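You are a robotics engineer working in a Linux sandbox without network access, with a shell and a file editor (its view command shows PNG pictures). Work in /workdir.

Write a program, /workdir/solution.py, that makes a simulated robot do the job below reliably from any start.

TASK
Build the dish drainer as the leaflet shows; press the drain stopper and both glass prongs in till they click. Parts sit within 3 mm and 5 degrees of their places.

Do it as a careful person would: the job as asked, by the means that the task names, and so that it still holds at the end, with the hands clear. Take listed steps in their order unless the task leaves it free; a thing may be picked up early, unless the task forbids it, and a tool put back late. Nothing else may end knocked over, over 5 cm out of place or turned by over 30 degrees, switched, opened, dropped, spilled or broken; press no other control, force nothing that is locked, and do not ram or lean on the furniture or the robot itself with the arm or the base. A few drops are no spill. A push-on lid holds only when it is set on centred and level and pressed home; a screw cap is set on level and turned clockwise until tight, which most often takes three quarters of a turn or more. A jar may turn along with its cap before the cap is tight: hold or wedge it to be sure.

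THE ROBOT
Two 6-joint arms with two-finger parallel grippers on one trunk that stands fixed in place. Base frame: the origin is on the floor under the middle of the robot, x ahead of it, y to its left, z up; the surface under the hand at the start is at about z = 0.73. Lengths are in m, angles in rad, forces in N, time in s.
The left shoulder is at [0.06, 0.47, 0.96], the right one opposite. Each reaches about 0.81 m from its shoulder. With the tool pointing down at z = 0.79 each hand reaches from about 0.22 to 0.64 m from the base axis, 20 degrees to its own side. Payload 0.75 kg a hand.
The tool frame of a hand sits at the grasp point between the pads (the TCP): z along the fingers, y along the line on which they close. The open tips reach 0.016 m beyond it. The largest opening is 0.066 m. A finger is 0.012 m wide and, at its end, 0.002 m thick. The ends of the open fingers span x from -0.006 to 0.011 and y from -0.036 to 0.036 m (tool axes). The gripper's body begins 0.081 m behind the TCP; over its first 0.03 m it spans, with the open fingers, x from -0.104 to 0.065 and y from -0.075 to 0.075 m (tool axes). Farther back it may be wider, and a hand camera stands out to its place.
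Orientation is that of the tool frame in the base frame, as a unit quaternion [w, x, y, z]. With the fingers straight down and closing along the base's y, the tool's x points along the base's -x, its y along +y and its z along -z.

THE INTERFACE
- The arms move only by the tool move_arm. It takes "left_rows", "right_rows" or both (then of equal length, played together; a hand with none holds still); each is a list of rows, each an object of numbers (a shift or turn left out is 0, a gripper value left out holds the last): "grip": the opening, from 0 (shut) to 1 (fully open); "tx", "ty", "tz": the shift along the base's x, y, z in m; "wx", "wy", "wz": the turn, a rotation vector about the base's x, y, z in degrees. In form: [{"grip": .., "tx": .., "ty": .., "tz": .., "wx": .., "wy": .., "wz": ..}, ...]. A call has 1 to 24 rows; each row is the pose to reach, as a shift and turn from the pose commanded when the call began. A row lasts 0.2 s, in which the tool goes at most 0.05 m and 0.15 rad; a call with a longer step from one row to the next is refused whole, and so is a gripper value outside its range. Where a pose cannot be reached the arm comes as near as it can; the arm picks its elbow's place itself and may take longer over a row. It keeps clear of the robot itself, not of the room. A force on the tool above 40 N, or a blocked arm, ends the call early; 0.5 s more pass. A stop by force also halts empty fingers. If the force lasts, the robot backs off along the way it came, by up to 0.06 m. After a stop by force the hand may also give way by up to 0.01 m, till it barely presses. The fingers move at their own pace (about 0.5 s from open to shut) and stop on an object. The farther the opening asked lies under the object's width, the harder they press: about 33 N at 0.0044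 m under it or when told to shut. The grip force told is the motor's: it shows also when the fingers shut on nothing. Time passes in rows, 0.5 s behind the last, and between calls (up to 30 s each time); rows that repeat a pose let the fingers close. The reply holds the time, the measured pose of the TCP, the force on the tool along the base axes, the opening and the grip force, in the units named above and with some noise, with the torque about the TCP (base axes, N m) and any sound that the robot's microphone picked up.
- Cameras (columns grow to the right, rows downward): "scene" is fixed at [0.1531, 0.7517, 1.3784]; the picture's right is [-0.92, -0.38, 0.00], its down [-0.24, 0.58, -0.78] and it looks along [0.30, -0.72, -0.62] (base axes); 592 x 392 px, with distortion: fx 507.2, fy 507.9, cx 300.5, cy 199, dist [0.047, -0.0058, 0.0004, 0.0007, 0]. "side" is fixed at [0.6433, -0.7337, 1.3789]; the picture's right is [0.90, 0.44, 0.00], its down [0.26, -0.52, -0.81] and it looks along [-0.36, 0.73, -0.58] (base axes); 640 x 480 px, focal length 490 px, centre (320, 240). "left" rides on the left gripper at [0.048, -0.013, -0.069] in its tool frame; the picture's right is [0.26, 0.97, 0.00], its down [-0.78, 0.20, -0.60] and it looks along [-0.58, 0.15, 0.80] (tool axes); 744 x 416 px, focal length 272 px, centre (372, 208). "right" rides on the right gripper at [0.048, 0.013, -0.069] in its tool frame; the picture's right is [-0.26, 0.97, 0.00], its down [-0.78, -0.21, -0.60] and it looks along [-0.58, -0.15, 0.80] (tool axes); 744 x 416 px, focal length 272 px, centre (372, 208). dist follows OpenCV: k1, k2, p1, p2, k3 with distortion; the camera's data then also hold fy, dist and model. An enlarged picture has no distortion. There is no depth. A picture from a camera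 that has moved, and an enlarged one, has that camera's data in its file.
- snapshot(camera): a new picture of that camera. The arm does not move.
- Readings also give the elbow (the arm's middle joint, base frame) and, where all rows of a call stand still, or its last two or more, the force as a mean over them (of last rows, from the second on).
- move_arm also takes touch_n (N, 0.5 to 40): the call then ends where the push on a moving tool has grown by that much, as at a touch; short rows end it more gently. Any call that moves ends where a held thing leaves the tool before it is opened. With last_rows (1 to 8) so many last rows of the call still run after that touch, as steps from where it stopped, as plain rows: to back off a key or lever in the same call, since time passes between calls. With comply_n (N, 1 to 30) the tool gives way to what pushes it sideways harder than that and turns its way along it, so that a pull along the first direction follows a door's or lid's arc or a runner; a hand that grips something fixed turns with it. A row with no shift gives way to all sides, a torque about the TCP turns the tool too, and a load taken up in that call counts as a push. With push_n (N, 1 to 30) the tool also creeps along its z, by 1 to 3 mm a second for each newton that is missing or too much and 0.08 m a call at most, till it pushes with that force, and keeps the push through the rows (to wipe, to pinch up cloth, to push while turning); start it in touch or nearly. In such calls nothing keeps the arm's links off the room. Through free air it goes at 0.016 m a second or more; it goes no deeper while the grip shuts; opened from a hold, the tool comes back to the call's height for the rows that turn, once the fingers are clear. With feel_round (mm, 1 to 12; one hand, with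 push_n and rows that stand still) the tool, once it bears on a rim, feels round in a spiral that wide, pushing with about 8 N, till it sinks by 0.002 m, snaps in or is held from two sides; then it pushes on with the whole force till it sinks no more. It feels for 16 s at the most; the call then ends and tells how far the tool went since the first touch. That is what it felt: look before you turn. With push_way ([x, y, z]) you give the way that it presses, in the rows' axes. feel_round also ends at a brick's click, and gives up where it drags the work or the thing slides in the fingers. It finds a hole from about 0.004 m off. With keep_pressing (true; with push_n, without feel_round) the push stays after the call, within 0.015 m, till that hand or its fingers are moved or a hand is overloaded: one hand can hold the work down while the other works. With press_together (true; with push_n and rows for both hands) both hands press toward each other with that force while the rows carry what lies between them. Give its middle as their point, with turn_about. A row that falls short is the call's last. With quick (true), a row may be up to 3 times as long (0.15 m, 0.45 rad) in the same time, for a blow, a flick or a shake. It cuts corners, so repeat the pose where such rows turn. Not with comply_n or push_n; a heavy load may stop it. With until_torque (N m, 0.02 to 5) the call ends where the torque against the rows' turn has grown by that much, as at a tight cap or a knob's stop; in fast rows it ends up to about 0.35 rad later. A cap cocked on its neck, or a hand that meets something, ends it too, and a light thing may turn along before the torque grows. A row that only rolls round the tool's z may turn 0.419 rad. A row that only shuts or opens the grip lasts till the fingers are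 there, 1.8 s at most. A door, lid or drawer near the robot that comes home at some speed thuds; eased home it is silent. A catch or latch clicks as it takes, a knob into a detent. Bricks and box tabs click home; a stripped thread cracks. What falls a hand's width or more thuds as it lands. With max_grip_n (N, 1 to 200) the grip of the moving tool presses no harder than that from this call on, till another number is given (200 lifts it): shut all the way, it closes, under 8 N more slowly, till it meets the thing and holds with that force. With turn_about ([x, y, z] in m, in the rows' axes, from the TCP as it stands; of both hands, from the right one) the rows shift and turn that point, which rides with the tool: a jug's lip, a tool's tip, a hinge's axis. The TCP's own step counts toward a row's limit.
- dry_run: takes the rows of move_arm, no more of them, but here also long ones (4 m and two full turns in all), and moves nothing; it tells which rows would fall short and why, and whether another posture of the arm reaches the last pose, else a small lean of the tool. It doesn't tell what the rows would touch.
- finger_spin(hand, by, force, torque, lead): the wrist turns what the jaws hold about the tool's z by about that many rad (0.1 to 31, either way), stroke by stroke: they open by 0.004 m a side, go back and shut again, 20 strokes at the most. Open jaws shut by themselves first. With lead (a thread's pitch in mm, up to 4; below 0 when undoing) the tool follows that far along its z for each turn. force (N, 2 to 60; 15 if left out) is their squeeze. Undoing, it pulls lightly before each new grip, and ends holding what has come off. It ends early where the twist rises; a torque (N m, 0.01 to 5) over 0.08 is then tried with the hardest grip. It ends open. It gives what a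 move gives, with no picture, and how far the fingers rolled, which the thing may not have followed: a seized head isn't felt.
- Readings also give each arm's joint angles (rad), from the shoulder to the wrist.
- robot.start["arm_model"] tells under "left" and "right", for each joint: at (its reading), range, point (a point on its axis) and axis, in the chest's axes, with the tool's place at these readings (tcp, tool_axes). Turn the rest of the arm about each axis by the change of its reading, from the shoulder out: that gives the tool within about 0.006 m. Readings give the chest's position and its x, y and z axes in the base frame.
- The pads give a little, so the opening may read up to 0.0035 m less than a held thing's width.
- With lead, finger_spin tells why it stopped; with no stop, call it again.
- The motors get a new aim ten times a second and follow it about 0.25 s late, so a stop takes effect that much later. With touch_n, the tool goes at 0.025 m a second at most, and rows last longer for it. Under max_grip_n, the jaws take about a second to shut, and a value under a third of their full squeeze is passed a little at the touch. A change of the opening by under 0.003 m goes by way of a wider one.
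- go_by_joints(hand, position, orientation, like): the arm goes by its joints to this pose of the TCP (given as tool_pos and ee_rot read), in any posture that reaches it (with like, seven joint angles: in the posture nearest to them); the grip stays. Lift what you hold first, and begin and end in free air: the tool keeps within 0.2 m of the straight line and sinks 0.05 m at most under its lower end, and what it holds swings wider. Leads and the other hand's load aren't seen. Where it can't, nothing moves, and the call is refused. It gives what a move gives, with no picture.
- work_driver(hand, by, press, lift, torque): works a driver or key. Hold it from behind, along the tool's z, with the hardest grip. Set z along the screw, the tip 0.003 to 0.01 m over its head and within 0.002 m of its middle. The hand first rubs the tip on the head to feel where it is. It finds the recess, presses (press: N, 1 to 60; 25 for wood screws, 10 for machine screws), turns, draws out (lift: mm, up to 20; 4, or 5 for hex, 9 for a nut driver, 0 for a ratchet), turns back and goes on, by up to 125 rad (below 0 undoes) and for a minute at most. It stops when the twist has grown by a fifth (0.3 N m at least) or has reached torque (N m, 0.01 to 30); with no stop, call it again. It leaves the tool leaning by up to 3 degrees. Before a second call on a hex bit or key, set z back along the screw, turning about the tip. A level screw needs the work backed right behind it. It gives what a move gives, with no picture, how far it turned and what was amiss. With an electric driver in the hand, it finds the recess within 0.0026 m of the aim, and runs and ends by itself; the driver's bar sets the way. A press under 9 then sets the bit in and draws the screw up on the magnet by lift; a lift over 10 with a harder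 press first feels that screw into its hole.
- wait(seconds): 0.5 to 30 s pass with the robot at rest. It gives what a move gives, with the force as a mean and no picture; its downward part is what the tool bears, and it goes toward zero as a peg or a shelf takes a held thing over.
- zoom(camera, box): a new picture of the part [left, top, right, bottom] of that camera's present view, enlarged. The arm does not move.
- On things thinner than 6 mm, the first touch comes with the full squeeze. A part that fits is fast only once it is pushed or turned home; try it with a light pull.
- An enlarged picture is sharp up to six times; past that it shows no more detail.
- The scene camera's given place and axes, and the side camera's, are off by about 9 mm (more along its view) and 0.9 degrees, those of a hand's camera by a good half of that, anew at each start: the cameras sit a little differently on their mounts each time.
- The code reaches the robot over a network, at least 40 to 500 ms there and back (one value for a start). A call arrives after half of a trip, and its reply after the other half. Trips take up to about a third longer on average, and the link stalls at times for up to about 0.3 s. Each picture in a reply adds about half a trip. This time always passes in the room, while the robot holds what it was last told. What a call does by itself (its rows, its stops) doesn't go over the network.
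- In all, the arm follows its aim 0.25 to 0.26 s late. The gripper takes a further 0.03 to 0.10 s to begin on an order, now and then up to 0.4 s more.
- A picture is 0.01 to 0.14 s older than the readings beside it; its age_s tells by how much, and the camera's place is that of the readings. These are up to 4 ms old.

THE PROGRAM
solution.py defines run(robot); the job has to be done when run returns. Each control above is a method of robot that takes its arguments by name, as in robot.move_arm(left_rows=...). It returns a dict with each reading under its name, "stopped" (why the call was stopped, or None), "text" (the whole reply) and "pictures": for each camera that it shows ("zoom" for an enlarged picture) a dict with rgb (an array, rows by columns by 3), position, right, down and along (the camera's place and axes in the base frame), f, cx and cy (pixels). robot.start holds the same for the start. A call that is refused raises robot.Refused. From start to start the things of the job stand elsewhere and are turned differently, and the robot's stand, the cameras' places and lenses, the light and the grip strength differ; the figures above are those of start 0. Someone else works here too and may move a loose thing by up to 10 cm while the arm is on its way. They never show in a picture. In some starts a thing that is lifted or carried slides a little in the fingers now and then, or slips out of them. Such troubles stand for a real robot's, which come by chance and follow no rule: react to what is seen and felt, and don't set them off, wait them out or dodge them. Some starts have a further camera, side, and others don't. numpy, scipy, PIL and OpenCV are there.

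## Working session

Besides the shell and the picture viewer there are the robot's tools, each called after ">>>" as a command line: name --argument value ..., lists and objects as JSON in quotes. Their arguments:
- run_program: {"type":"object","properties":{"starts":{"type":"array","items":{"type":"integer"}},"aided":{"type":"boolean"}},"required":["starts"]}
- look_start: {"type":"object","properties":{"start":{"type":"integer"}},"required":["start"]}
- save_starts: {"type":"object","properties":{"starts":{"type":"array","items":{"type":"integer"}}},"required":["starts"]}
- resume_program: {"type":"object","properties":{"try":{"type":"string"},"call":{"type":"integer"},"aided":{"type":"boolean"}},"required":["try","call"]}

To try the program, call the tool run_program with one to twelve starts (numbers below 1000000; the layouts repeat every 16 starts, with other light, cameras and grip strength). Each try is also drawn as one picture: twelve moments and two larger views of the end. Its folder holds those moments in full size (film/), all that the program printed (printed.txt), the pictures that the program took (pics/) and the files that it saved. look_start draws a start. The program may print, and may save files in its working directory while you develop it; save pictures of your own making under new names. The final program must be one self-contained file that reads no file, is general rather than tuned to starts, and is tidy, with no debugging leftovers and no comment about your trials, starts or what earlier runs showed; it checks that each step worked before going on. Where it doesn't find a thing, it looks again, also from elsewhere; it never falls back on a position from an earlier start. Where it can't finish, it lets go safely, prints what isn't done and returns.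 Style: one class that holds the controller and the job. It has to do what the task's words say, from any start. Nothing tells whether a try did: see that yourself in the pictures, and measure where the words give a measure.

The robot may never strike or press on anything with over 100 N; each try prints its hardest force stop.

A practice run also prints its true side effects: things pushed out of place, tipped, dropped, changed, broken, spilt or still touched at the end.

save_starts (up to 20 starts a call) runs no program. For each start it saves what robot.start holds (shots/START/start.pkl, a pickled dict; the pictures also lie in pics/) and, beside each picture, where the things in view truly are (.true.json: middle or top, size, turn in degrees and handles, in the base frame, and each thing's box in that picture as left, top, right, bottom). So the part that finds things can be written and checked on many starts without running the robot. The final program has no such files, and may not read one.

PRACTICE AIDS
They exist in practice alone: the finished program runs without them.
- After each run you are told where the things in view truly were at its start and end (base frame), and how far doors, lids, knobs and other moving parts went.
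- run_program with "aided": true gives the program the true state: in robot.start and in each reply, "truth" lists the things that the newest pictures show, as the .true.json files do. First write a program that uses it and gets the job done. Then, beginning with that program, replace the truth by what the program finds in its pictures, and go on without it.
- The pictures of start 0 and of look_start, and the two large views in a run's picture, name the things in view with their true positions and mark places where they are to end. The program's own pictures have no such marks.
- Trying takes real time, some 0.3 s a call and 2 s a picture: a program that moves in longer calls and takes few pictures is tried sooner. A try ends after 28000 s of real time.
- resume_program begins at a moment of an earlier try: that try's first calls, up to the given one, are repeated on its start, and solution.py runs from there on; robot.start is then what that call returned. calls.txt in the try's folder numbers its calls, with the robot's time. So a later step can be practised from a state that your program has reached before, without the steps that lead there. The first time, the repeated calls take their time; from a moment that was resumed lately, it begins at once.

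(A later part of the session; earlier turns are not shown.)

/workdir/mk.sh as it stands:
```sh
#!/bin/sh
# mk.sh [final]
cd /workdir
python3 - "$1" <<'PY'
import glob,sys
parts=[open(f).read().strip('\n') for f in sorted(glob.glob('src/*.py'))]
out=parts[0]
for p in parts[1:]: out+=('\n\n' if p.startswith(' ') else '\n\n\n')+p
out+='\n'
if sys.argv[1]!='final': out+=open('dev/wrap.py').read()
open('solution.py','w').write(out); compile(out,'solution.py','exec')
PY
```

>>> run_program --starts '[200,201,202,203,204,205,206,207,208,209,210,211]'

```text
start 200: the program ran to its end; ended at 658 s after 545 calls; force stops 0; side effects: none; picture: runs/030_start200/film.png
truly, at the start (base frame, m): drainer base middle [0.468, -0.022, 0.742], turned -89.0 degrees; drainer rail middle [0.299, 0.111, 0.741], turned -80.0 degrees; drainer rail middle [0.328, -0.118, 0.741], turned -90.0 degrees; plate hoop middle [0.499, 0.406, 0.789], turned -96.0 degrees; plate hoop middle [0.495, 0.369, 0.789], turned -96.0 degrees; plate hoop middle [0.491, 0.331, 0.789], turned -96.0 degrees; plate hoop middle [0.487, 0.293, 0.789], turned -96.0 degrees; plate hoop middle [0.484, 0.255, 0.789], turned -96.0 degrees; cutlery cup middle [0.338, -0.343, 0.775], turned -115.0 degrees; cup divider middle [0.435, -0.386, 0.792], turned -97.0 degrees; glass prong middle [0.568, -0.276, 0.793], turned 91.0 degrees; glass prong middle [0.568, -0.328, 0.793], turned 91.0 degrees; drain stopper middle [0.283, -0.251, 0.743], turned -162.0 degrees; divider rack middle [0.435, -0.386, 0.75], turned -97.0 degrees; prong holder middle [0.568, -0.302, 0.74], turned -89.0 degrees; hoop holder middle [0.491, 0.331, 0.752], turned -96.0 degrees
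truly, at the end (base frame, m): drainer base middle [0.396, 0.035, 0.742], turned -88.0 degrees; drainer rail middle [0.339, 0.08, 0.749], turned -88.0 degrees; drainer rail middle [0.449, 0.085, 0.749], turned -88.0 degrees; plate hoop middle [0.392, 0.146, 0.789], turned -87.0 degrees; plate hoop middle [0.393, 0.114, 0.789], turned -87.0 degrees; plate hoop middle [0.394, 0.05, 0.789], turned -87.0 degrees; plate hoop middle [0.394, 0.082, 0.789], turned -88.0 degrees; plate hoop middle [0.396, 0.019, 0.789], turned -87.0 degrees; cutlery cup middle [0.444, -0.075, 0.783], turned -88.0 degrees; cup divider middle [0.443, -0.075, 0.794], turned -88.0 degrees; glass prong middle [0.367, -0.1, 0.797], turned 120.0 degrees; glass prong middle [0.365, -0.05, 0.797], turned 152.0 degrees; drain stopper middle [0.326, -0.077, 0.754], turned -165.0 degrees; divider rack middle [0.436, -0.386, 0.75], turned -97.0 degrees; hoop holder middle [0.49, 0.33, 0.752], turned -96.0 degrees; prong holder middle [0.568, -0.303, 0.74], turned -89.0 degrees

start 201: the program ran to its end; ended at 823 s after 558 calls; force stops 0; side effects: none; picture: runs/030_start201/film.png
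truly, at the start (base frame, m): drainer base middle [0.488, -0.054, 0.742], turned -88.0 degrees; drainer rail middle [0.302, 0.19, 0.741], turned 75.0 degrees; drainer rail middle [0.313, -0.098, 0.741], turned 112.0 degrees; plate hoop middle [0.439, 0.314, 0.789], turned -93.0 degrees; plate hoop middle [0.437, 0.276, 0.789], turned -93.0 degrees; plate hoop middle [0.435, 0.238, 0.789], turned -93.0 degrees; plate hoop middle [0.433, 0.2, 0.789], turned -93.0 degrees; plate hoop middle [0.431, 0.162, 0.789], turned -93.0 degrees; cutlery cup middle [0.45, -0.299, 0.775], turned -168.0 degrees; cup divider middle [0.519, -0.447, 0.792], turned -73.0 degrees; glass prong middle [0.548, -0.263, 0.793], turned 90.0 degrees; glass prong middle [0.548, -0.315, 0.793], turned 90.0 degrees; drain stopper middle [0.383, -0.345, 0.743], turned -88.0 degrees; prong holder middle [0.548, -0.289, 0.74], turned -90.0 degrees; hoop holder middle [0.435, 0.238, 0.752], turned -93.0 degrees; divider rack middle [0.519, -0.447, 0.75], turned -73.0 degrees
truly, at the end (base frame, m): drainer base middle [0.392, -0.045, 0.742], turned -91.0 degrees; drainer rail middle [0.447, 0.001, 0.749], turned -91.0 degrees; drainer rail middle [0.338, 0.003, 0.749], turned 89.0 degrees; plate hoop middle [0.393, 0.066, 0.789], turned -91.0 degrees; plate hoop middle [0.391, -0.03, 0.789], turned 89.0 degrees; plate hoop middle [0.393, 0.034, 0.789], turned -91.0 degrees; plate hoop middle [0.392, 0.002, 0.789], turned -91.0 degrees; plate hoop middle [0.391, -0.062, 0.789], turned -90.0 degrees; cutlery cup middle [0.432, -0.159, 0.783], turned 89.0 degrees; cup divider middle [0.432, -0.159, 0.794], turned 89.0 degrees; glass prong middle [0.356, -0.129, 0.797], turned 118.0 degrees;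 glass prong middle [0.355, -0.179, 0.797], turned 118.0 degrees; drain stopper middle [0.315, -0.153, 0.754], turned -95.0 degrees; divider rack middle [0.518, -0.448, 0.75], turned -73.0 degrees; hoop holder middle [0.435, 0.237, 0.752], turned -93.0 degrees; prong holder middle [0.548, -0.289, 0.74], turned -90.0 degrees

start 202: the program ran to its end; ended at 741 s after 565 calls; force stops 0; side effects: none; picture: runs/030_start202/film.png
truly, at the start (base frame, m): drainer base middle [0.571, 0.01, 0.742], turned -89.0 degrees; drainer rail middle [0.419, 0.261, 0.741], turned -96.0 degrees; drainer rail middle [0.386, -0.091, 0.741], turned -91.0 degrees; plate hoop middle [0.604, 0.447, 0.789], turned -118.0 degrees; plate hoop middle [0.586, 0.413, 0.789], turned -118.0 degrees; plate hoop middle [0.568, 0.38, 0.789], turned -118.0 degrees; plate hoop middle [0.55, 0.346, 0.789], turned -118.0 degrees; plate hoop middle [0.532, 0.313, 0.789], turned -118.0 degrees; cutlery cup middle [0.438, -0.345, 0.775], turned 45.0 degrees; cup divider middle [0.549, -0.297, 0.792], turned -73.0 degrees; glass prong middle [0.709, -0.201, 0.793], turned 91.0 degrees; glass prong middle [0.71, -0.253, 0.793], turned 91.0 degrees; drain stopper middle [0.48, -0.244, 0.743], turned 84.0 degrees; hoop holder middle [0.568, 0.38, 0.752], turned -118.0 degrees
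truly, at the end (base frame, m): drainer base middle [0.475, 0.062, 0.742], turned -89.0 degrees; drainer rail middle [0.419, 0.108, 0.749], turned 91.0 degrees; drainer rail middle [0.529, 0.111, 0.749], turned -89.0 degrees; plate hoop middle [0.475, 0.045, 0.789], turned -88.0 degrees; plate hoop middle [0.475, 0.077, 0.789], turned -88.0 degrees; plate hoop middle [0.473, 0.109, 0.789], turned -88.0 degrees; plate hoop middle [0.472, 0.173, 0.789], turned -88.0 degrees; plate hoop middle [0.473, 0.141, 0.789], turned -88.0 degrees; cutlery cup middle [0.521, -0.049, 0.783], turned -88.0 degrees; cup divider middle [0.522, -0.048, 0.794], turned 92.0 degrees; glass prong middle [0.444, -0.072, 0.797], turned -148.0 degrees; glass prong middle [0.443, -0.023, 0.797], turned 152.0 degrees; drain stopper middle [0.403, -0.048, 0.754], turned 91.0 degrees; hoop holder middle [0.569, 0.38, 0.752], turned -118.0 degrees; divider rack middle [0.553, -0.296, 0.75], turned -73.0 degrees

start 203: the program ran to its end; ended at 1224 s after 672 calls; force stops 6, the hardest at 40 N; side effects: none; picture: runs/030_start203/film.png
truly, at the start (base frame, m): drainer base middle [0.552, 0.047, 0.742], turned -86.0 degrees; drainer rail middle [0.365, 0.237, 0.741], turned 68.0 degrees; drainer rail middle [0.337, -0.167, 0.741], turned 90.0 degrees; plate hoop middle [0.553, 0.441, 0.789], turned -100.0 degrees; plate hoop middle [0.546, 0.404, 0.789], turned -100.0 degrees; plate hoop middle [0.54, 0.366, 0.789], turned -100.0 degrees; plate hoop middle [0.533, 0.329, 0.789], turned -100.0 degrees; plate hoop middle [0.527, 0.291, 0.789], turned -100.0 degrees; cutlery cup middle [0.424, -0.212, 0.775], turned 20.0 degrees; cup divider middle [0.509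, -0.293, 0.792], turned -98.0 degrees; glass prong middle [0.591, -0.193, 0.793], turned 93.0 degrees; glass prong middle [0.593, -0.245, 0.793], turned 93.0 degrees; drain stopper middle [0.529, -0.378, 0.743], turned -3.0 degrees; divider rack middle [0.509, -0.293, 0.75], turned -98.0 degrees; prong holder middle [0.592, -0.219, 0.74], turned -87.0 degrees
truly, at the end (base frame, m): drainer base middle [0.491, 0.042, 0.742], turned -80.0 degrees; drainer rail middle [0.428, 0.079, 0.749], turned 100.0 degrees; drainer rail middle [0.537, 0.098, 0.749], turned 100.0 degrees; plate hoop middle [0.487, 0.06, 0.789], turned -80.0 degrees; plate hoop middle [0.472, 0.149, 0.789], turned -80.0 degrees; plate hoop middle [0.482, 0.088, 0.789], turned -80.0 degrees; plate hoop middle [0.477, 0.117, 0.789], turned -80.0 degrees; plate hoop middle [0.493, 0.023, 0.789], turned -80.0 degrees; cutlery cup middle [0.552, -0.052, 0.778], turned 99.0 degrees; cup divider middle [0.558, 0.006, 0.763], turned -80.0 degrees; glass prong middle [0.591, -0.193, 0.793], turned 93.0 degrees; glass prong middle [0.593, -0.245, 0.793], turned 93.0 degrees; drain stopper middle [0.436, -0.078, 0.754], turned -32.0 degrees; hoop holder middle [0.537, 0.366, 0.752], turned -99.0 degrees; divider rack middle [0.509, -0.293, 0.75], turned -98.0 degrees; prong holder middle [0.592, -0.219, 0.74], turned -87.0 degrees
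Setback: the base is not where it was
Setback: the base is not where it was
Setback: the base is not where it was
Setback: the base is not where it was
Setback: the base is not where it was
Setback: the divider is not where it was
Setback: stopped in row 6 (left hand): the force on the tool passed its limit at 40 N (the readings are from after the stop); the commanded pose is now the measured one
Setback: stopped in row 6 (left hand): the force on the tool passed its limit at 40 N (the readings are from after the stop); the commanded pose is now the measured one
Setback: stopped in row 5 (left hand): the force on the tool passed its limit at 40 N (the readings are from after the stop); the commanded pose is now the measured one
Setback: stopped in row 6 (left hand): the force on the tool passed its limit at 40 N (the readings are from after the stop); the commanded pose is now the measured one
Setback: stopped in row 4 (left hand): the force on the tool passed its limit at 40 N (the readings are from after the stop); the commanded pose is now the measured one
Setback: the divider is not where it was
Setback: the divider is not in sight
Not fitted: divider, prong, prong

start 204: the program ran to its end; ended at 797 s after 613 calls; force stops 0; side effects: none; picture: runs/030_start204/film.png
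truly, at the start (base frame, m): drainer base middle [0.474, -0.095, 0.742], turned -92.0 degrees; drainer rail middle [0.303, 0.167, 0.741], turned -103.0 degrees; drainer rail middle [0.325, -0.089, 0.741], turned -86.0 degrees; plate hoop middle [0.495, 0.3, 0.789], turned -112.0 degrees; plate hoop middle [0.481, 0.265, 0.789], turned -112.0 degrees; plate hoop middle [0.466, 0.23, 0.789], turned -112.0 degrees; plate hoop middle [0.452, 0.194, 0.789], turned -112.0 degrees; plate hoop middle [0.437, 0.159, 0.789], turned -112.0 degrees; cutlery cup middle [0.431, -0.313, 0.775], turned -94.0 degrees; cup divider middle [0.448, -0.404, 0.792], turned -55.0 degrees; glass prong middle [0.565, -0.309, 0.793], turned 90.0 degrees; glass prong middle [0.564, -0.361, 0.793], turned 90.0 degrees; drain stopper middle [0.371, -0.372, 0.743], turned 85.0 degrees; hoop holder middle [0.466, 0.23, 0.752], turned -112.0 degrees; divider rack middle [0.448, -0.404, 0.75], turned -55.0 degrees; prong holder middle [0.564, -0.335, 0.74], turned -90.0 degrees
truly, at the end (base frame, m): drainer base middle [0.376, -0.069, 0.742], turned -93.0 degrees; drainer rail middle [0.324, -0.02, 0.749], turned 87.0 degrees; drainer rail middle [0.434, -0.025, 0.749], turned 87.0 degrees; plate hoop middle [0.376, -0.054, 0.789], turned 87.0 degrees; plate hoop middle [0.375, -0.088, 0.789], turned -93.0 degrees; plate hoop middle [0.378, -0.022, 0.789], turned -93.0 degrees; plate hoop middle [0.382, 0.041, 0.789], turned -93.0 degrees; plate hoop middle [0.38, 0.01, 0.789], turned -93.0 degrees; cutlery cup middle [0.413, -0.184, 0.783], turned -93.0 degrees; cup divider middle [0.412, -0.184, 0.794], turned 87.0 degrees; glass prong middle [0.334, -0.201, 0.797], turned 116.0 degrees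; glass prong middle [0.337, -0.151, 0.797], turned 147.0 degrees; drain stopper middle [0.296, -0.174, 0.754], turned -152.0 degrees; divider rack middle [0.448, -0.404, 0.75], turned -55.0 degrees; prong holder middle [0.565, -0.335, 0.74], turned -90.0 degrees; hoop holder middle [0.463, 0.232, 0.752], turned -112.0 degrees

start 205: the program ran to its end; ended at 920 s after 605 calls; force stops 0; side effects: none; picture: runs/030_start205/film.png
truly, at the start (base frame, m): drainer base middle [0.543, -0.07, 0.742], turned -90.0 degrees; drainer rail middle [0.369, -0.004, 0.741], turned -115.0 degrees; drainer rail middle [0.366, -0.306, 0.741], turned 91.0 degrees; plate hoop middle [0.566, 0.337, 0.789], turned -98.0 degrees; plate hoop middle [0.561, 0.299, 0.789], turned -98.0 degrees; plate hoop middle [0.556, 0.261, 0.789], turned -98.0 degrees; plate hoop middle [0.551, 0.224, 0.789], turned -98.0 degrees; plate hoop middle [0.546, 0.186, 0.789], turned -98.0 degrees; cutlery cup middle [0.595, -0.423, 0.775], turned -75.0 degrees; cup divider middle [0.481, -0.313, 0.792], turned -63.0 degrees; glass prong middle [0.597, -0.284, 0.793], turned 89.0 degrees; glass prong middle [0.595, -0.336, 0.793], turned 89.0 degrees; drain stopper middle [0.423, -0.495, 0.743], turned -177.0 degrees; divider rack middle [0.481, -0.313, 0.75], turned -63.0 degrees; prong holder middle [0.596, -0.31, 0.74], turned -91.0 degrees; hoop holder middle [0.556, 0.261, 0.752], turned -98.0 degrees
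truly, at the end (base frame, m): drainer base middle [0.433, -0.028, 0.742], turned -86.0 degrees; drainer rail middle [0.484, 0.023, 0.749], turned -86.0 degrees; drainer rail middle [0.375, 0.014, 0.749], turned -86.0 degrees; plate hoop middle [0.424, 0.082, 0.789], turned -86.0 degrees; plate hoop middle [0.427, 0.05, 0.789], turned -86.0 degrees; plate hoop middle [0.43, 0.019, 0.789], turned -86.0 degrees; plate hoop middle [0.434, -0.047, 0.789], turned 95.0 degrees; plate hoop middle [0.432, -0.013, 0.789], turned -86.0 degrees; cutlery cup middle [0.484, -0.138, 0.783], turned -86.0 degrees; cup divider middle [0.484, -0.138, 0.794], turned 94.0 degrees; glass prong middle [0.405, -0.115, 0.797], turned 94.0 degrees; glass prong middle [0.409, -0.164, 0.797], turned 94.0 degrees; drain stopper middle [0.367, -0.142, 0.754], turned -149.0 degrees; divider rack middle [0.48, -0.314, 0.75], turned -64.0 degrees; hoop holder middle [0.559, 0.261, 0.752], turned -97.0 degrees; prong holder middle [0.597, -0.31, 0.74], turned -92.0 degrees

start 206: the program ran to its end; ended at 911 s after 622 calls; force stops 0; side effects: none; picture: runs/030_start206/film.png
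truly, at the start (base frame, m): drainer base middle [0.427, -0.129, 0.742], turned 90.0 degrees; drainer rail middle [0.248, 0.086, 0.741], turned -82.0 degrees; drainer rail middle [0.269, -0.189, 0.741], turned -97.0 degrees; plate hoop middle [0.418, 0.282, 0.789], turned -60.0 degrees; plate hoop middle [0.437, 0.249, 0.789], turned -60.0 degrees; plate hoop middle [0.455, 0.216, 0.789], turned -60.0 degrees; plate hoop middle [0.474, 0.183, 0.789], turned -60.0 degrees; plate hoop middle [0.493, 0.15, 0.789], turned -60.0 degrees; cutlery cup middle [0.542, -0.487, 0.775], turned 139.0 degrees; cup divider middle [0.261, -0.358, 0.792], turned -121.0 degrees; glass prong middle [0.527, -0.337, 0.793], turned 90.0 degrees; glass prong middle [0.527, -0.389, 0.793], turned 90.0 degrees; drain stopper middle [0.404, -0.453, 0.743], turned 169.0 degrees; hoop holder middle [0.455, 0.216, 0.752], turned -60.0 degrees; divider rack middle [0.261, -0.358, 0.75], turned -121.0 degrees; prong holder middle [0.527, -0.363, 0.74], turned -90.0 degrees
truly, at the end (base frame, m): drainer base middle [0.352, -0.094, 0.742], turned 89.0 degrees; drainer rail middle [0.407, -0.141, 0.749], turned -90.0 degrees; drainer rail middle [0.297, -0.141, 0.749], turned -90.0 degrees; plate hoop middle [0.351, -0.109, 0.789], turned 90.0 degrees; plate hoop middle [0.351, -0.141, 0.789], turned 90.0 degrees; plate hoop middle [0.351, -0.173, 0.789], turned -90.0 degrees; plate hoop middle [0.351, -0.205, 0.789], turned 90.0 degrees; plate hoop middle [0.352, -0.077, 0.789], turned -90.0 degrees; cutlery cup middle [0.31, 0.019, 0.783], turned 89.0 degrees; cup divider middle [0.31, 0.02, 0.794], turned -91.0 degrees; glass prong middle [0.388, 0.04, 0.797], turned 119.0 degrees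; glass prong middle [0.387, -0.01, 0.797], turned 150.0 degrees; drain stopper middle [0.428, 0.014, 0.754], turned -50.0 degrees; divider rack middle [0.261, -0.358, 0.75], turned -121.0 degrees; prong holder middle [0.528, -0.363, 0.74], turned -90.0 degrees; short mould wall middle [0.402, 0.635, 0.767], turned -90.0 degrees

start 207: the program ran to its end; ended at 789 s after 564 calls; force stops 0; side effects: none; picture: runs/030_start207/film.png
truly, at the start (base frame, m): drainer base middle [0.452, 0.084, 0.742], turned -92.0 degrees; drainer rail middle [0.224, 0.268, 0.741], turned 86.0 degrees; drainer rail middle [0.213, -0.151, 0.741], turned 89.0 degrees; plate hoop middle [0.335, 0.473, 0.789], turned -77.0 degrees; plate hoop middle [0.343, 0.436, 0.789], turned -77.0 degrees; plate hoop middle [0.352, 0.398, 0.789], turned -77.0 degrees; plate hoop middle [0.36, 0.361, 0.789], turned -77.0 degrees; plate hoop middle [0.368, 0.324, 0.789], turned -77.0 degrees; cutlery cup middle [0.3, -0.148, 0.775], turned -62.0 degrees; cup divider middle [0.436, -0.257, 0.792], turned -57.0 degrees; glass prong middle [0.542, -0.173, 0.793], turned 86.0 degrees; glass prong middle [0.538, -0.225, 0.793], turned 86.0 degrees; drain stopper middle [0.409, -0.18, 0.743], turned 121.0 degrees; hoop holder middle [0.352, 0.398, 0.752], turned -77.0 degrees; divider rack middle [0.436, -0.257, 0.75], turned -57.0 degrees; prong holder middle [0.54, -0.199, 0.74], turned -94.0 degrees
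truly, at the end (base frame, m): drainer base middle [0.355, 0.078, 0.742], turned -91.0 degrees; drainer rail middle [0.3, 0.126, 0.749], turned -91.0 degrees; drainer rail middle [0.41, 0.125, 0.749], turned 89.0 degrees; plate hoop middle [0.356, 0.189, 0.789], turned -91.0 degrees; plate hoop middle [0.355, 0.157, 0.789], turned -91.0 degrees; plate hoop middle [0.355, 0.125, 0.789], turned -91.0 degrees; plate hoop middle [0.354, 0.093, 0.789], turned -91.0 degrees; plate hoop middle [0.354, 0.061, 0.789], turned -90.0 degrees; cutlery cup middle [0.396, -0.035, 0.783], turned -91.0 degrees; cup divider middle [0.396, -0.035, 0.794], turned 89.0 degrees; glass prong middle [0.318, -0.055, 0.797], turned 119.0 degrees; glass prong middle [0.319, -0.005, 0.797], turned 119.0 degrees; drain stopper middle [0.279, -0.029, 0.754], turned 126.0 degrees; hoop holder middle [0.354, 0.398, 0.752], turned -78.0 degrees; divider rack middle [0.436, -0.258, 0.75], turned -57.0 degrees; prong holder middle [0.538, -0.2, 0.74], turned -95.0 degrees
Setback: the rail is not where it was
Setback: the cup is not where it was

start 208: the program ran to its end; ended at 760 s after 546 calls; force stops 0; side effects: none; picture: runs/030_start208/film.png
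truly, at the start (base frame, m): drainer base middle [0.494, -0.008, 0.742], turned -89.0 degrees; drainer rail middle [0.273, 0.077, 0.741], turned -92.0 degrees; drainer rail middle [0.328, -0.156, 0.741], turned -76.0 degrees; plate hoop middle [0.434, 0.403, 0.789], turned -82.0 degrees; plate hoop middle [0.439, 0.365, 0.789], turned -82.0 degrees; plate hoop middle [0.444, 0.327, 0.789], turned -82.0 degrees; plate hoop middle [0.449, 0.29, 0.789], turned -82.0 degrees; plate hoop middle [0.454, 0.252, 0.789], turned -82.0 degrees; cutlery cup middle [0.439, -0.251, 0.775], turned -87.0 degrees; cup divider middle [0.412, -0.374, 0.792], turned -81.0 degrees; glass prong middle [0.618, -0.279, 0.793], turned 99.0 degrees; glass prong middle [0.626, -0.331, 0.793], turned 99.0 degrees; drain stopper middle [0.308, -0.292, 0.743], turned -37.0 degrees; divider rack middle [0.412, -0.374, 0.75], turned -81.0 degrees; hoop holder middle [0.444, 0.327, 0.752], turned -82.0 degrees; prong holder middle [0.622, -0.305, 0.74], turned -81.0 degrees
truly, at the end (base frame, m): drainer base middle [0.4, 0.033, 0.742], turned -89.0 degrees; drainer rail middle [0.344, 0.078, 0.749], turned -89.0 degrees; drainer rail middle [0.454, 0.081, 0.749], turned -89.0 degrees; plate hoop middle [0.398, 0.144, 0.789], turned -88.0 degrees; plate hoop middle [0.397, 0.111, 0.789], turned -88.0 degrees; plate hoop middle [0.398, 0.08, 0.789], turned -88.0 degrees; plate hoop middle [0.399, 0.048, 0.789], turned -88.0 degrees; plate hoop middle [0.4, 0.015, 0.789], turned -88.0 degrees; cutlery cup middle [0.446, -0.079, 0.783], turned -89.0 degrees; cup divider middle [0.446, -0.078, 0.794], turned -89.0 degrees; glass prong middle [0.37, -0.102, 0.797], turned 151.0 degrees; glass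 prong middle [0.368, -0.052, 0.797], turned 152.0 degrees; drain stopper middle [0.329, -0.078, 0.754], turned -60.0 degrees; divider rack middle [0.414, -0.374, 0.75], turned -80.0 degrees; hoop holder middle [0.444, 0.326, 0.752], turned -82.0 degrees; prong holder middle [0.621, -0.305, 0.74], turned -82.0 degrees

start 209: the program ran to its end; ended at 556 s after 295 calls; force stops 0; side effects: none; picture: runs/030_start209/film.png
truly, at the start (base frame, m): drainer base middle [0.544, 0.037, 0.742], turned -87.0 degrees; drainer rail middle [0.353, 0.18, 0.741], turned -98.0 degrees; drainer rail middle [0.368, -0.046, 0.741], turned -107.0 degrees; plate hoop middle [0.604, 0.45, 0.789], turned -84.0 degrees; plate hoop middle [0.608, 0.412, 0.789], turned -84.0 degrees; plate hoop middle [0.612, 0.374, 0.789], turned -84.0 degrees; plate hoop middle [0.615, 0.337, 0.789], turned -84.0 degrees; plate hoop middle [0.619, 0.299, 0.789], turned -84.0 degrees; cutlery cup middle [0.502, -0.194, 0.775], turned 3.0 degrees; cup divider middle [0.418, -0.216, 0.792], turned -75.0 degrees; glass prong middle [0.619, -0.219, 0.793], turned 89.0 degrees; glass prong middle [0.618, -0.271, 0.793], turned 89.0 degrees; drain stopper middle [0.357, -0.304, 0.743], turned -127.0 degrees; divider rack middle [0.418, -0.216, 0.75], turned -75.0 degrees; prong holder middle [0.619, -0.245, 0.74], turned -91.0 degrees; hoop holder middle [0.612, 0.374, 0.752], turned -84.0 degrees
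truly, at the end (base frame, m): drainer base middle [0.544, 0.037, 0.742], turned -87.0 degrees; drainer rail middle [0.353, 0.18, 0.741], turned -98.0 degrees; drainer rail middle [0.368, -0.046, 0.741], turned -107.0 degrees; plate hoop middle [0.604, 0.45, 0.789], turned -84.0 degrees; plate hoop middle [0.608, 0.412, 0.789], turned -84.0 degrees; plate hoop middle [0.612, 0.374, 0.789], turned -84.0 degrees; plate hoop middle [0.615, 0.337, 0.789], turned -84.0 degrees; plate hoop middle [0.619, 0.299, 0.789], turned -84.0 degrees; cutlery cup middle [0.502, -0.194, 0.775], turned 3.0 degrees; cup divider middle [0.418, -0.216, 0.792], turned -75.0 degrees; glass prong middle [0.619, -0.219, 0.793], turned 89.0 degrees; glass prong middle [0.618, -0.271, 0.793], turned 89.0 degrees; drain stopper middle [0.363, -0.313, 0.743], turned 28.0 degrees; divider rack middle [0.418, -0.216, 0.75], turned -75.0 degrees; hoop holder middle [0.612, 0.374, 0.752], turned -84.0 degrees; prong holder middle [0.619, -0.245, 0.74], turned -91.0 degrees
Setback: the base is not where it was
Not fitted: stopper, rail, rail, hoop, hoop, hoop, hoop, hoop, cup, divider, prong, prong

start 210: the program ran to its end; ended at 913 s after 597 calls; force stops 0; side effects: none; picture: runs/030_start210/film.png
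truly, at the start (base frame, m): drainer base middle [0.539, -0.027, 0.742], turned -91.0 degrees; drainer rail middle [0.377, 0.106, 0.741], turned -102.0 degrees; drainer rail middle [0.399, -0.14, 0.741], turned -88.0 degrees; plate hoop middle [0.502, 0.349, 0.789], turned -63.0 degrees; plate hoop middle [0.519, 0.315, 0.789], turned -63.0 degrees; plate hoop middle [0.537, 0.281, 0.789], turned -63.0 degrees; plate hoop middle [0.554, 0.248, 0.789], turned -63.0 degrees; plate hoop middle [0.571, 0.214, 0.789], turned -63.0 degrees; cutlery cup middle [0.405, -0.325, 0.775], turned 10.0 degrees; cup divider middle [0.506, -0.375, 0.792], turned -97.0 degrees; glass prong middle [0.579, -0.29, 0.793], turned 112.0 degrees; glass prong middle [0.598, -0.339, 0.793], turned 112.0 degrees; drain stopper middle [0.448, -0.231, 0.743], turned -65.0 degrees; hoop holder middle [0.537, 0.281, 0.752], turned -63.0 degrees; divider rack middle [0.506, -0.375, 0.75], turned -97.0 degrees; prong holder middle [0.588, -0.315, 0.74], turned -68.0 degrees
truly, at the end (base frame, m): drainer base middle [0.435, -0.02, 0.742], turned -88.0 degrees; drainer rail middle [0.379, 0.025, 0.749], turned -88.0 degrees; drainer rail middle [0.489, 0.029, 0.749], turned 92.0 degrees; plate hoop middle [0.436, -0.037, 0.789], turned -88.0 degrees; plate hoop middle [0.431, 0.091, 0.789], turned -88.0 degrees; plate hoop middle [0.433, 0.06, 0.789], turned -87.0 degrees; plate hoop middle [0.433, 0.027, 0.789], turned -88.0 degrees; plate hoop middle [0.435, -0.005, 0.789], turned -88.0 degrees; cutlery cup middle [0.482, -0.131, 0.783], turned -88.0 degrees; cup divider middle [0.482, -0.131, 0.794], turned -88.0 degrees; glass prong middle [0.406, -0.155, 0.797], turned 122.0 degrees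; glass prong middle [0.404, -0.105, 0.797], turned 122.0 degrees; drain stopper middle [0.365, -0.131, 0.754], turned -57.0 degrees; divider rack middle [0.506, -0.375, 0.75], turned -97.0 degrees; hoop holder middle [0.538, 0.28, 0.752], turned -63.0 degrees; prong holder middle [0.585, -0.316, 0.74], turned -67.0 degrees
Setback: the prong is not home

start 211: the program ran to its end; ended at 854 s after 554 calls; force stops 0; side effects: none; picture: runs/030_start211/film.png
truly, at the start (base frame, m): drainer base middle [0.546, 0.113, 0.742], turned -90.0 degrees; drainer rail middle [0.342, 0.202, 0.741], turned -79.0 degrees; drainer rail middle [0.384, -0.064, 0.741], turned -91.0 degrees; plate hoop middle [0.504, 0.502, 0.789], turned -80.0 degrees; plate hoop middle [0.511, 0.465, 0.789], turned -80.0 degrees; plate hoop middle [0.517, 0.427, 0.789], turned -80.0 degrees; plate hoop middle [0.524, 0.39, 0.789], turned -80.0 degrees; plate hoop middle [0.531, 0.352, 0.789], turned -80.0 degrees; cutlery cup middle [0.476, -0.144, 0.775], turned -93.0 degrees; cup divider middle [0.606, -0.297, 0.792], turned -65.0 degrees; glass prong middle [0.582, -0.097, 0.793], turned 86.0 degrees; glass prong middle [0.579, -0.149, 0.793], turned 86.0 degrees; drain stopper middle [0.356, 0.068, 0.743], turned -63.0 degrees; prong holder middle [0.58, -0.123, 0.74], turned -94.0 degrees; hoop holder middle [0.517, 0.427, 0.752], turned -80.0 degrees
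truly, at the end (base frame, m): drainer base middle [0.455, 0.113, 0.742], turned -90.0 degrees; drainer rail middle [0.4, 0.159, 0.749], turned -90.0 degrees; drainer rail middle [0.509, 0.161, 0.749], turned -90.0 degrees; plate hoop middle [0.455, 0.224, 0.789], turned -90.0 degrees; plate hoop middle [0.455, 0.192, 0.789], turned -90.0 degrees; plate hoop middle [0.455, 0.16, 0.789], turned -90.0 degrees; plate hoop middle [0.454, 0.128, 0.789], turned -89.0 degrees; plate hoop middle [0.455, 0.096, 0.789], turned -89.0 degrees; cutlery cup middle [0.498, 0.001, 0.783], turned -90.0 degrees; cup divider middle [0.498, 0.0, 0.794], turned 90.0 degrees; glass prong middle [0.421, 0.029, 0.797], turned 120.0 degrees; glass prong middle [0.421, -0.021, 0.797], turned 120.0 degrees; drain stopper middle [0.381, 0.004, 0.754], turned -65.0 degrees; hoop holder middle [0.513, 0.428, 0.752], turned -79.0 degrees; divider rack middle [0.607, -0.296, 0.75], turned -66.0 degrees
```

View /workdir/runs/030_start203/film.png

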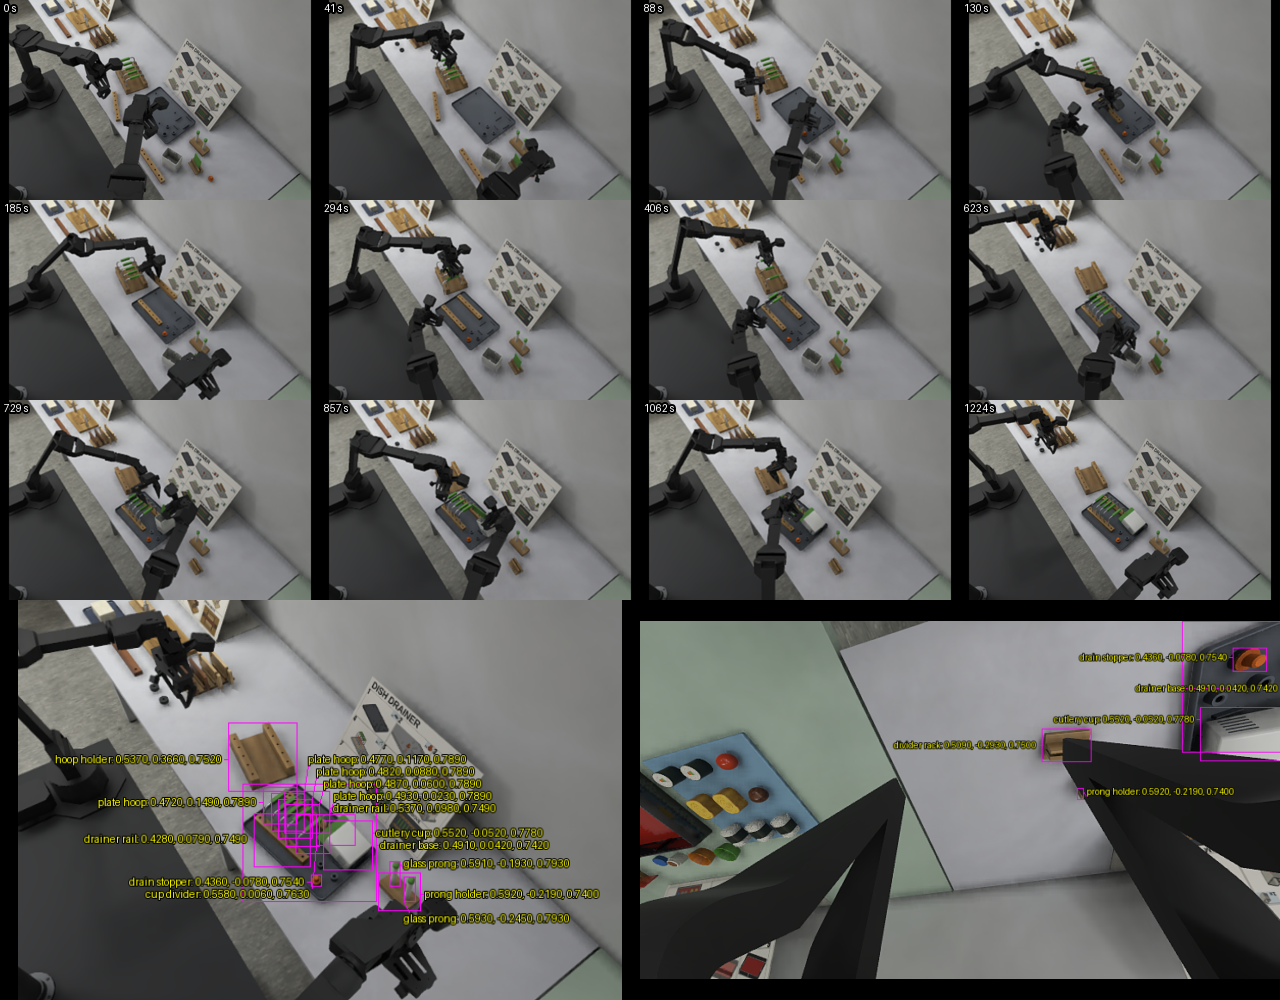

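```bash
cd /workdir; head -c 900 runs/030_start209/calls.txt; echo; cat runs/030_start203/printed.txt | cut -c1-60 | uniq -c; ./mk.sh; cp solution.py tmp/sol_031.py
```

```text
1 2.5 s move_arm
2 2.7 s snapshot
3 4.8 s move_arm
4 5.0 s snapshot
5 6.9 s move_arm
6 7.1 s snapshot
7 9.0 s move_arm
8 9.2 s snapshot
9 11.1 s move_arm
10 11.2 s snapshot
11 13.1 s move_arm
12 13.3 s snapshot
13 21.0 s move_arm
14 21.2 s snapshot
15 23.3 s move_arm
16 23.5 s snapshot
17 26.2 s move_arm
18 26.4 s snapshot
19 29.1 s move_arm
20 29.2 s snapshot
21 31.9 s move_arm
22 32.1 s snapshot
23 34.8 s move_arm
24 35.0 s snapshot
25 40.9 s move_arm
26 41.1 s snapshot
27 43.4 s move_arm
28 43.6 s snapshot
29 45.5 s move_arm
30 45.7 s snapshot
31 47.6 s move_arm
32 47.8 s snapshot
33 49.8 s move_arm
34 50.0 s snapshot
35 51.9 s move_arm
36 52.1 s snapshot
37 54.5 s move_arm
38 54.7 s snapshot
39 56.8 s move_arm
40 57.0 s snapshot
41 59.7 s move_arm
42 59.9 s snapshot
43 62.6 s move_arm
44 62.8 s snapshot
45 65.5 s move_arm
46 65.7 s snapshot
47 68.4 s move_arm
48 68.6 s snapshot
49 75
      5 Setback: the base is not where it was
      1 Setback: the divider is not where it was
      2 Setback: stopped in row 6 (left hand): the force on the tool
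      1 Setback: stopped in row 5 (left hand): the force on the tool
      1 Setback: stopped in row 6 (left hand): the force on the tool
      1 Setback: stopped in row 4 (left hand): the force on the tool
      1 Setback: the divider is not where it was
      1 Setback: the divider is not in sight
      1 Not fitted: divider, prong, prong
```

>>> run_program --starts '[203,209,210]' --aided true

```text
start 203: the program ran to its end; ended at 974 s after 576 calls; force stops 0; side effects: none; picture: runs/031_start203/film.png
truly, at the start (base frame, m): drainer base middle [0.552, 0.047, 0.742], turned -86.0 degrees; drainer rail middle [0.365, 0.237, 0.741], turned 68.0 degrees; drainer rail middle [0.337, -0.167, 0.741], turned 90.0 degrees; plate hoop middle [0.553, 0.441, 0.789], turned -100.0 degrees; plate hoop middle [0.546, 0.404, 0.789], turned -100.0 degrees; plate hoop middle [0.54, 0.366, 0.789], turned -100.0 degrees; plate hoop middle [0.533, 0.329, 0.789], turned -100.0 degrees; plate hoop middle [0.527, 0.291, 0.789], turned -100.0 degrees; cutlery cup middle [0.424, -0.212, 0.775], turned 20.0 degrees; cup divider middle [0.509, -0.293, 0.792], turned -98.0 degrees; glass prong middle [0.591, -0.193, 0.793], turned 93.0 degrees; glass prong middle [0.593, -0.245, 0.793], turned 93.0 degrees; drain stopper middle [0.529, -0.378, 0.743], turned -3.0 degrees; divider rack middle [0.509, -0.293, 0.75], turned -98.0 degrees; prong holder middle [0.592, -0.219, 0.74], turned -87.0 degrees
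truly, at the end (base frame, m): drainer base middle [0.46, 0.064, 0.742], turned -85.0 degrees; drainer rail middle [0.401, 0.105, 0.749], turned 95.0 degrees; drainer rail middle [0.51, 0.116, 0.749], turned 95.0 degrees; plate hoop middle [0.455, 0.11, 0.789], turned -85.0 degrees; plate hoop middle [0.45, 0.174, 0.789], turned -85.0 degrees; plate hoop middle [0.458, 0.078, 0.789], turned -85.0 degrees; plate hoop middle [0.453, 0.142, 0.789], turned -85.0 degrees; plate hoop middle [0.462, 0.047, 0.789], turned -84.0 degrees; cutlery cup middle [0.512, -0.045, 0.783], turned -85.0 degrees; cup divider middle [0.512, -0.045, 0.794], turned -85.0 degrees; glass prong middle [0.433, -0.023, 0.797], turned 123.0 degrees; glass prong middle [0.437, -0.073, 0.797], turned 93.0 degrees; drain stopper middle [0.395, -0.051, 0.754], turned -35.0 degrees; hoop holder middle [0.538, 0.367, 0.752], turned -99.0 degrees; divider rack middle [0.51, -0.293, 0.75], turned -98.0 degrees; prong holder middle [0.592, -0.22, 0.74], turned -87.0 degrees
Setback: the rail slipped out of the fingers

start 209: the program ran to its end; ended at 593 s after 305 calls; force stops 0; side effects: none; picture: runs/031_start209/film.png
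truly, at the start (base frame, m): drainer base middle [0.544, 0.037, 0.742], turned -87.0 degrees; drainer rail middle [0.353, 0.18, 0.741], turned -98.0 degrees; drainer rail middle [0.368, -0.046, 0.741], turned -107.0 degrees; plate hoop middle [0.604, 0.45, 0.789], turned -84.0 degrees; plate hoop middle [0.608, 0.412, 0.789], turned -84.0 degrees; plate hoop middle [0.612, 0.374, 0.789], turned -84.0 degrees; plate hoop middle [0.615, 0.337, 0.789], turned -84.0 degrees; plate hoop middle [0.619, 0.299, 0.789], turned -84.0 degrees; cutlery cup middle [0.502, -0.194, 0.775], turned 3.0 degrees; cup divider middle [0.418, -0.216, 0.792], turned -75.0 degrees; glass prong middle [0.619, -0.219, 0.793], turned 89.0 degrees; glass prong middle [0.618, -0.271, 0.793], turned 89.0 degrees; drain stopper middle [0.357, -0.304, 0.743], turned -127.0 degrees; divider rack middle [0.418, -0.216, 0.75], turned -75.0 degrees; prong holder middle [0.619, -0.245, 0.74], turned -91.0 degrees; hoop holder middle [0.612, 0.374, 0.752], turned -84.0 degrees
truly, at the end (base frame, m): drainer base middle [0.544, 0.037, 0.742], turned -87.0 degrees; drainer rail middle [0.353, 0.18, 0.741], turned -98.0 degrees; drainer rail middle [0.368, -0.046, 0.741], turned -107.0 degrees; plate hoop middle [0.604, 0.45, 0.789], turned -84.0 degrees; plate hoop middle [0.608, 0.412, 0.789], turned -84.0 degrees; plate hoop middle [0.612, 0.374, 0.789], turned -84.0 degrees; plate hoop middle [0.615, 0.337, 0.789], turned -84.0 degrees; plate hoop middle [0.619, 0.299, 0.789], turned -84.0 degrees; cutlery cup middle [0.502, -0.194, 0.775], turned 3.0 degrees; cup divider middle [0.418, -0.216, 0.792], turned -75.0 degrees; glass prong middle [0.619, -0.219, 0.793], turned 89.0 degrees;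 glass prong middle [0.618, -0.271, 0.793], turned 89.0 degrees; drain stopper middle [0.364, -0.313, 0.743], turned 1.0 degrees; divider rack middle [0.418, -0.216, 0.75], turned -75.0 degrees; hoop holder middle [0.612, 0.374, 0.752], turned -84.0 degrees; prong holder middle [0.619, -0.245, 0.74], turned -91.0 degrees
Setback: the base is not where it was
Setback: the stopper is not where it was
Not fitted: stopper, rail, rail, hoop, hoop, hoop, hoop, hoop, cup, divider, prong, prong

start 210: the program ran to its end; ended at 864 s after 564 calls; force stops 0; side effects: none; picture: runs/031_start210/film.png
truly, at the start (base frame, m): drainer base middle [0.539, -0.027, 0.742], turned -91.0 degrees; drainer rail middle [0.377, 0.106, 0.741], turned -102.0 degrees; drainer rail middle [0.399, -0.14, 0.741], turned -88.0 degrees; plate hoop middle [0.502, 0.349, 0.789], turned -63.0 degrees; plate hoop middle [0.519, 0.315, 0.789], turned -63.0 degrees; plate hoop middle [0.537, 0.281, 0.789], turned -63.0 degrees; plate hoop middle [0.554, 0.248, 0.789], turned -63.0 degrees; plate hoop middle [0.571, 0.214, 0.789], turned -63.0 degrees; cutlery cup middle [0.405, -0.325, 0.775], turned 10.0 degrees; cup divider middle [0.506, -0.375, 0.792], turned -97.0 degrees; glass prong middle [0.579, -0.29, 0.793], turned 112.0 degrees; glass prong middle [0.598, -0.339, 0.793], turned 112.0 degrees; drain stopper middle [0.448, -0.231, 0.743], turned -65.0 degrees; hoop holder middle [0.537, 0.281, 0.752], turned -63.0 degrees; divider rack middle [0.506, -0.375, 0.75], turned -97.0 degrees; prong holder middle [0.588, -0.315, 0.74], turned -68.0 degrees
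truly, at the end (base frame, m): drainer base middle [0.445, -0.022, 0.742], turned -89.0 degrees; drainer rail middle [0.389, 0.024, 0.749], turned -89.0 degrees; drainer rail middle [0.499, 0.026, 0.749], turned -89.0 degrees; plate hoop middle [0.445, -0.039, 0.789], turned -89.0 degrees; plate hoop middle [0.444, 0.089, 0.789], turned -89.0 degrees; plate hoop middle [0.444, 0.057, 0.789], turned -89.0 degrees; plate hoop middle [0.445, 0.025, 0.789], turned -89.0 degrees; plate hoop middle [0.445, -0.007, 0.789], turned -89.0 degrees; cutlery cup middle [0.49, -0.134, 0.783], turned -89.0 degrees; cup divider middle [0.49, -0.135, 0.794], turned -89.0 degrees; glass prong middle [0.413, -0.156, 0.797], turned 121.0 degrees; glass prong middle [0.412, -0.106, 0.797], turned 152.0 degrees; drain stopper middle [0.373, -0.132, 0.754], turned -58.0 degrees; divider rack middle [0.502, -0.375, 0.75], turned -97.0 degrees; hoop holder middle [0.537, 0.28, 0.752], turned -63.0 degrees; prong holder middle [0.585, -0.316, 0.74], turned -67.0 degrees
```

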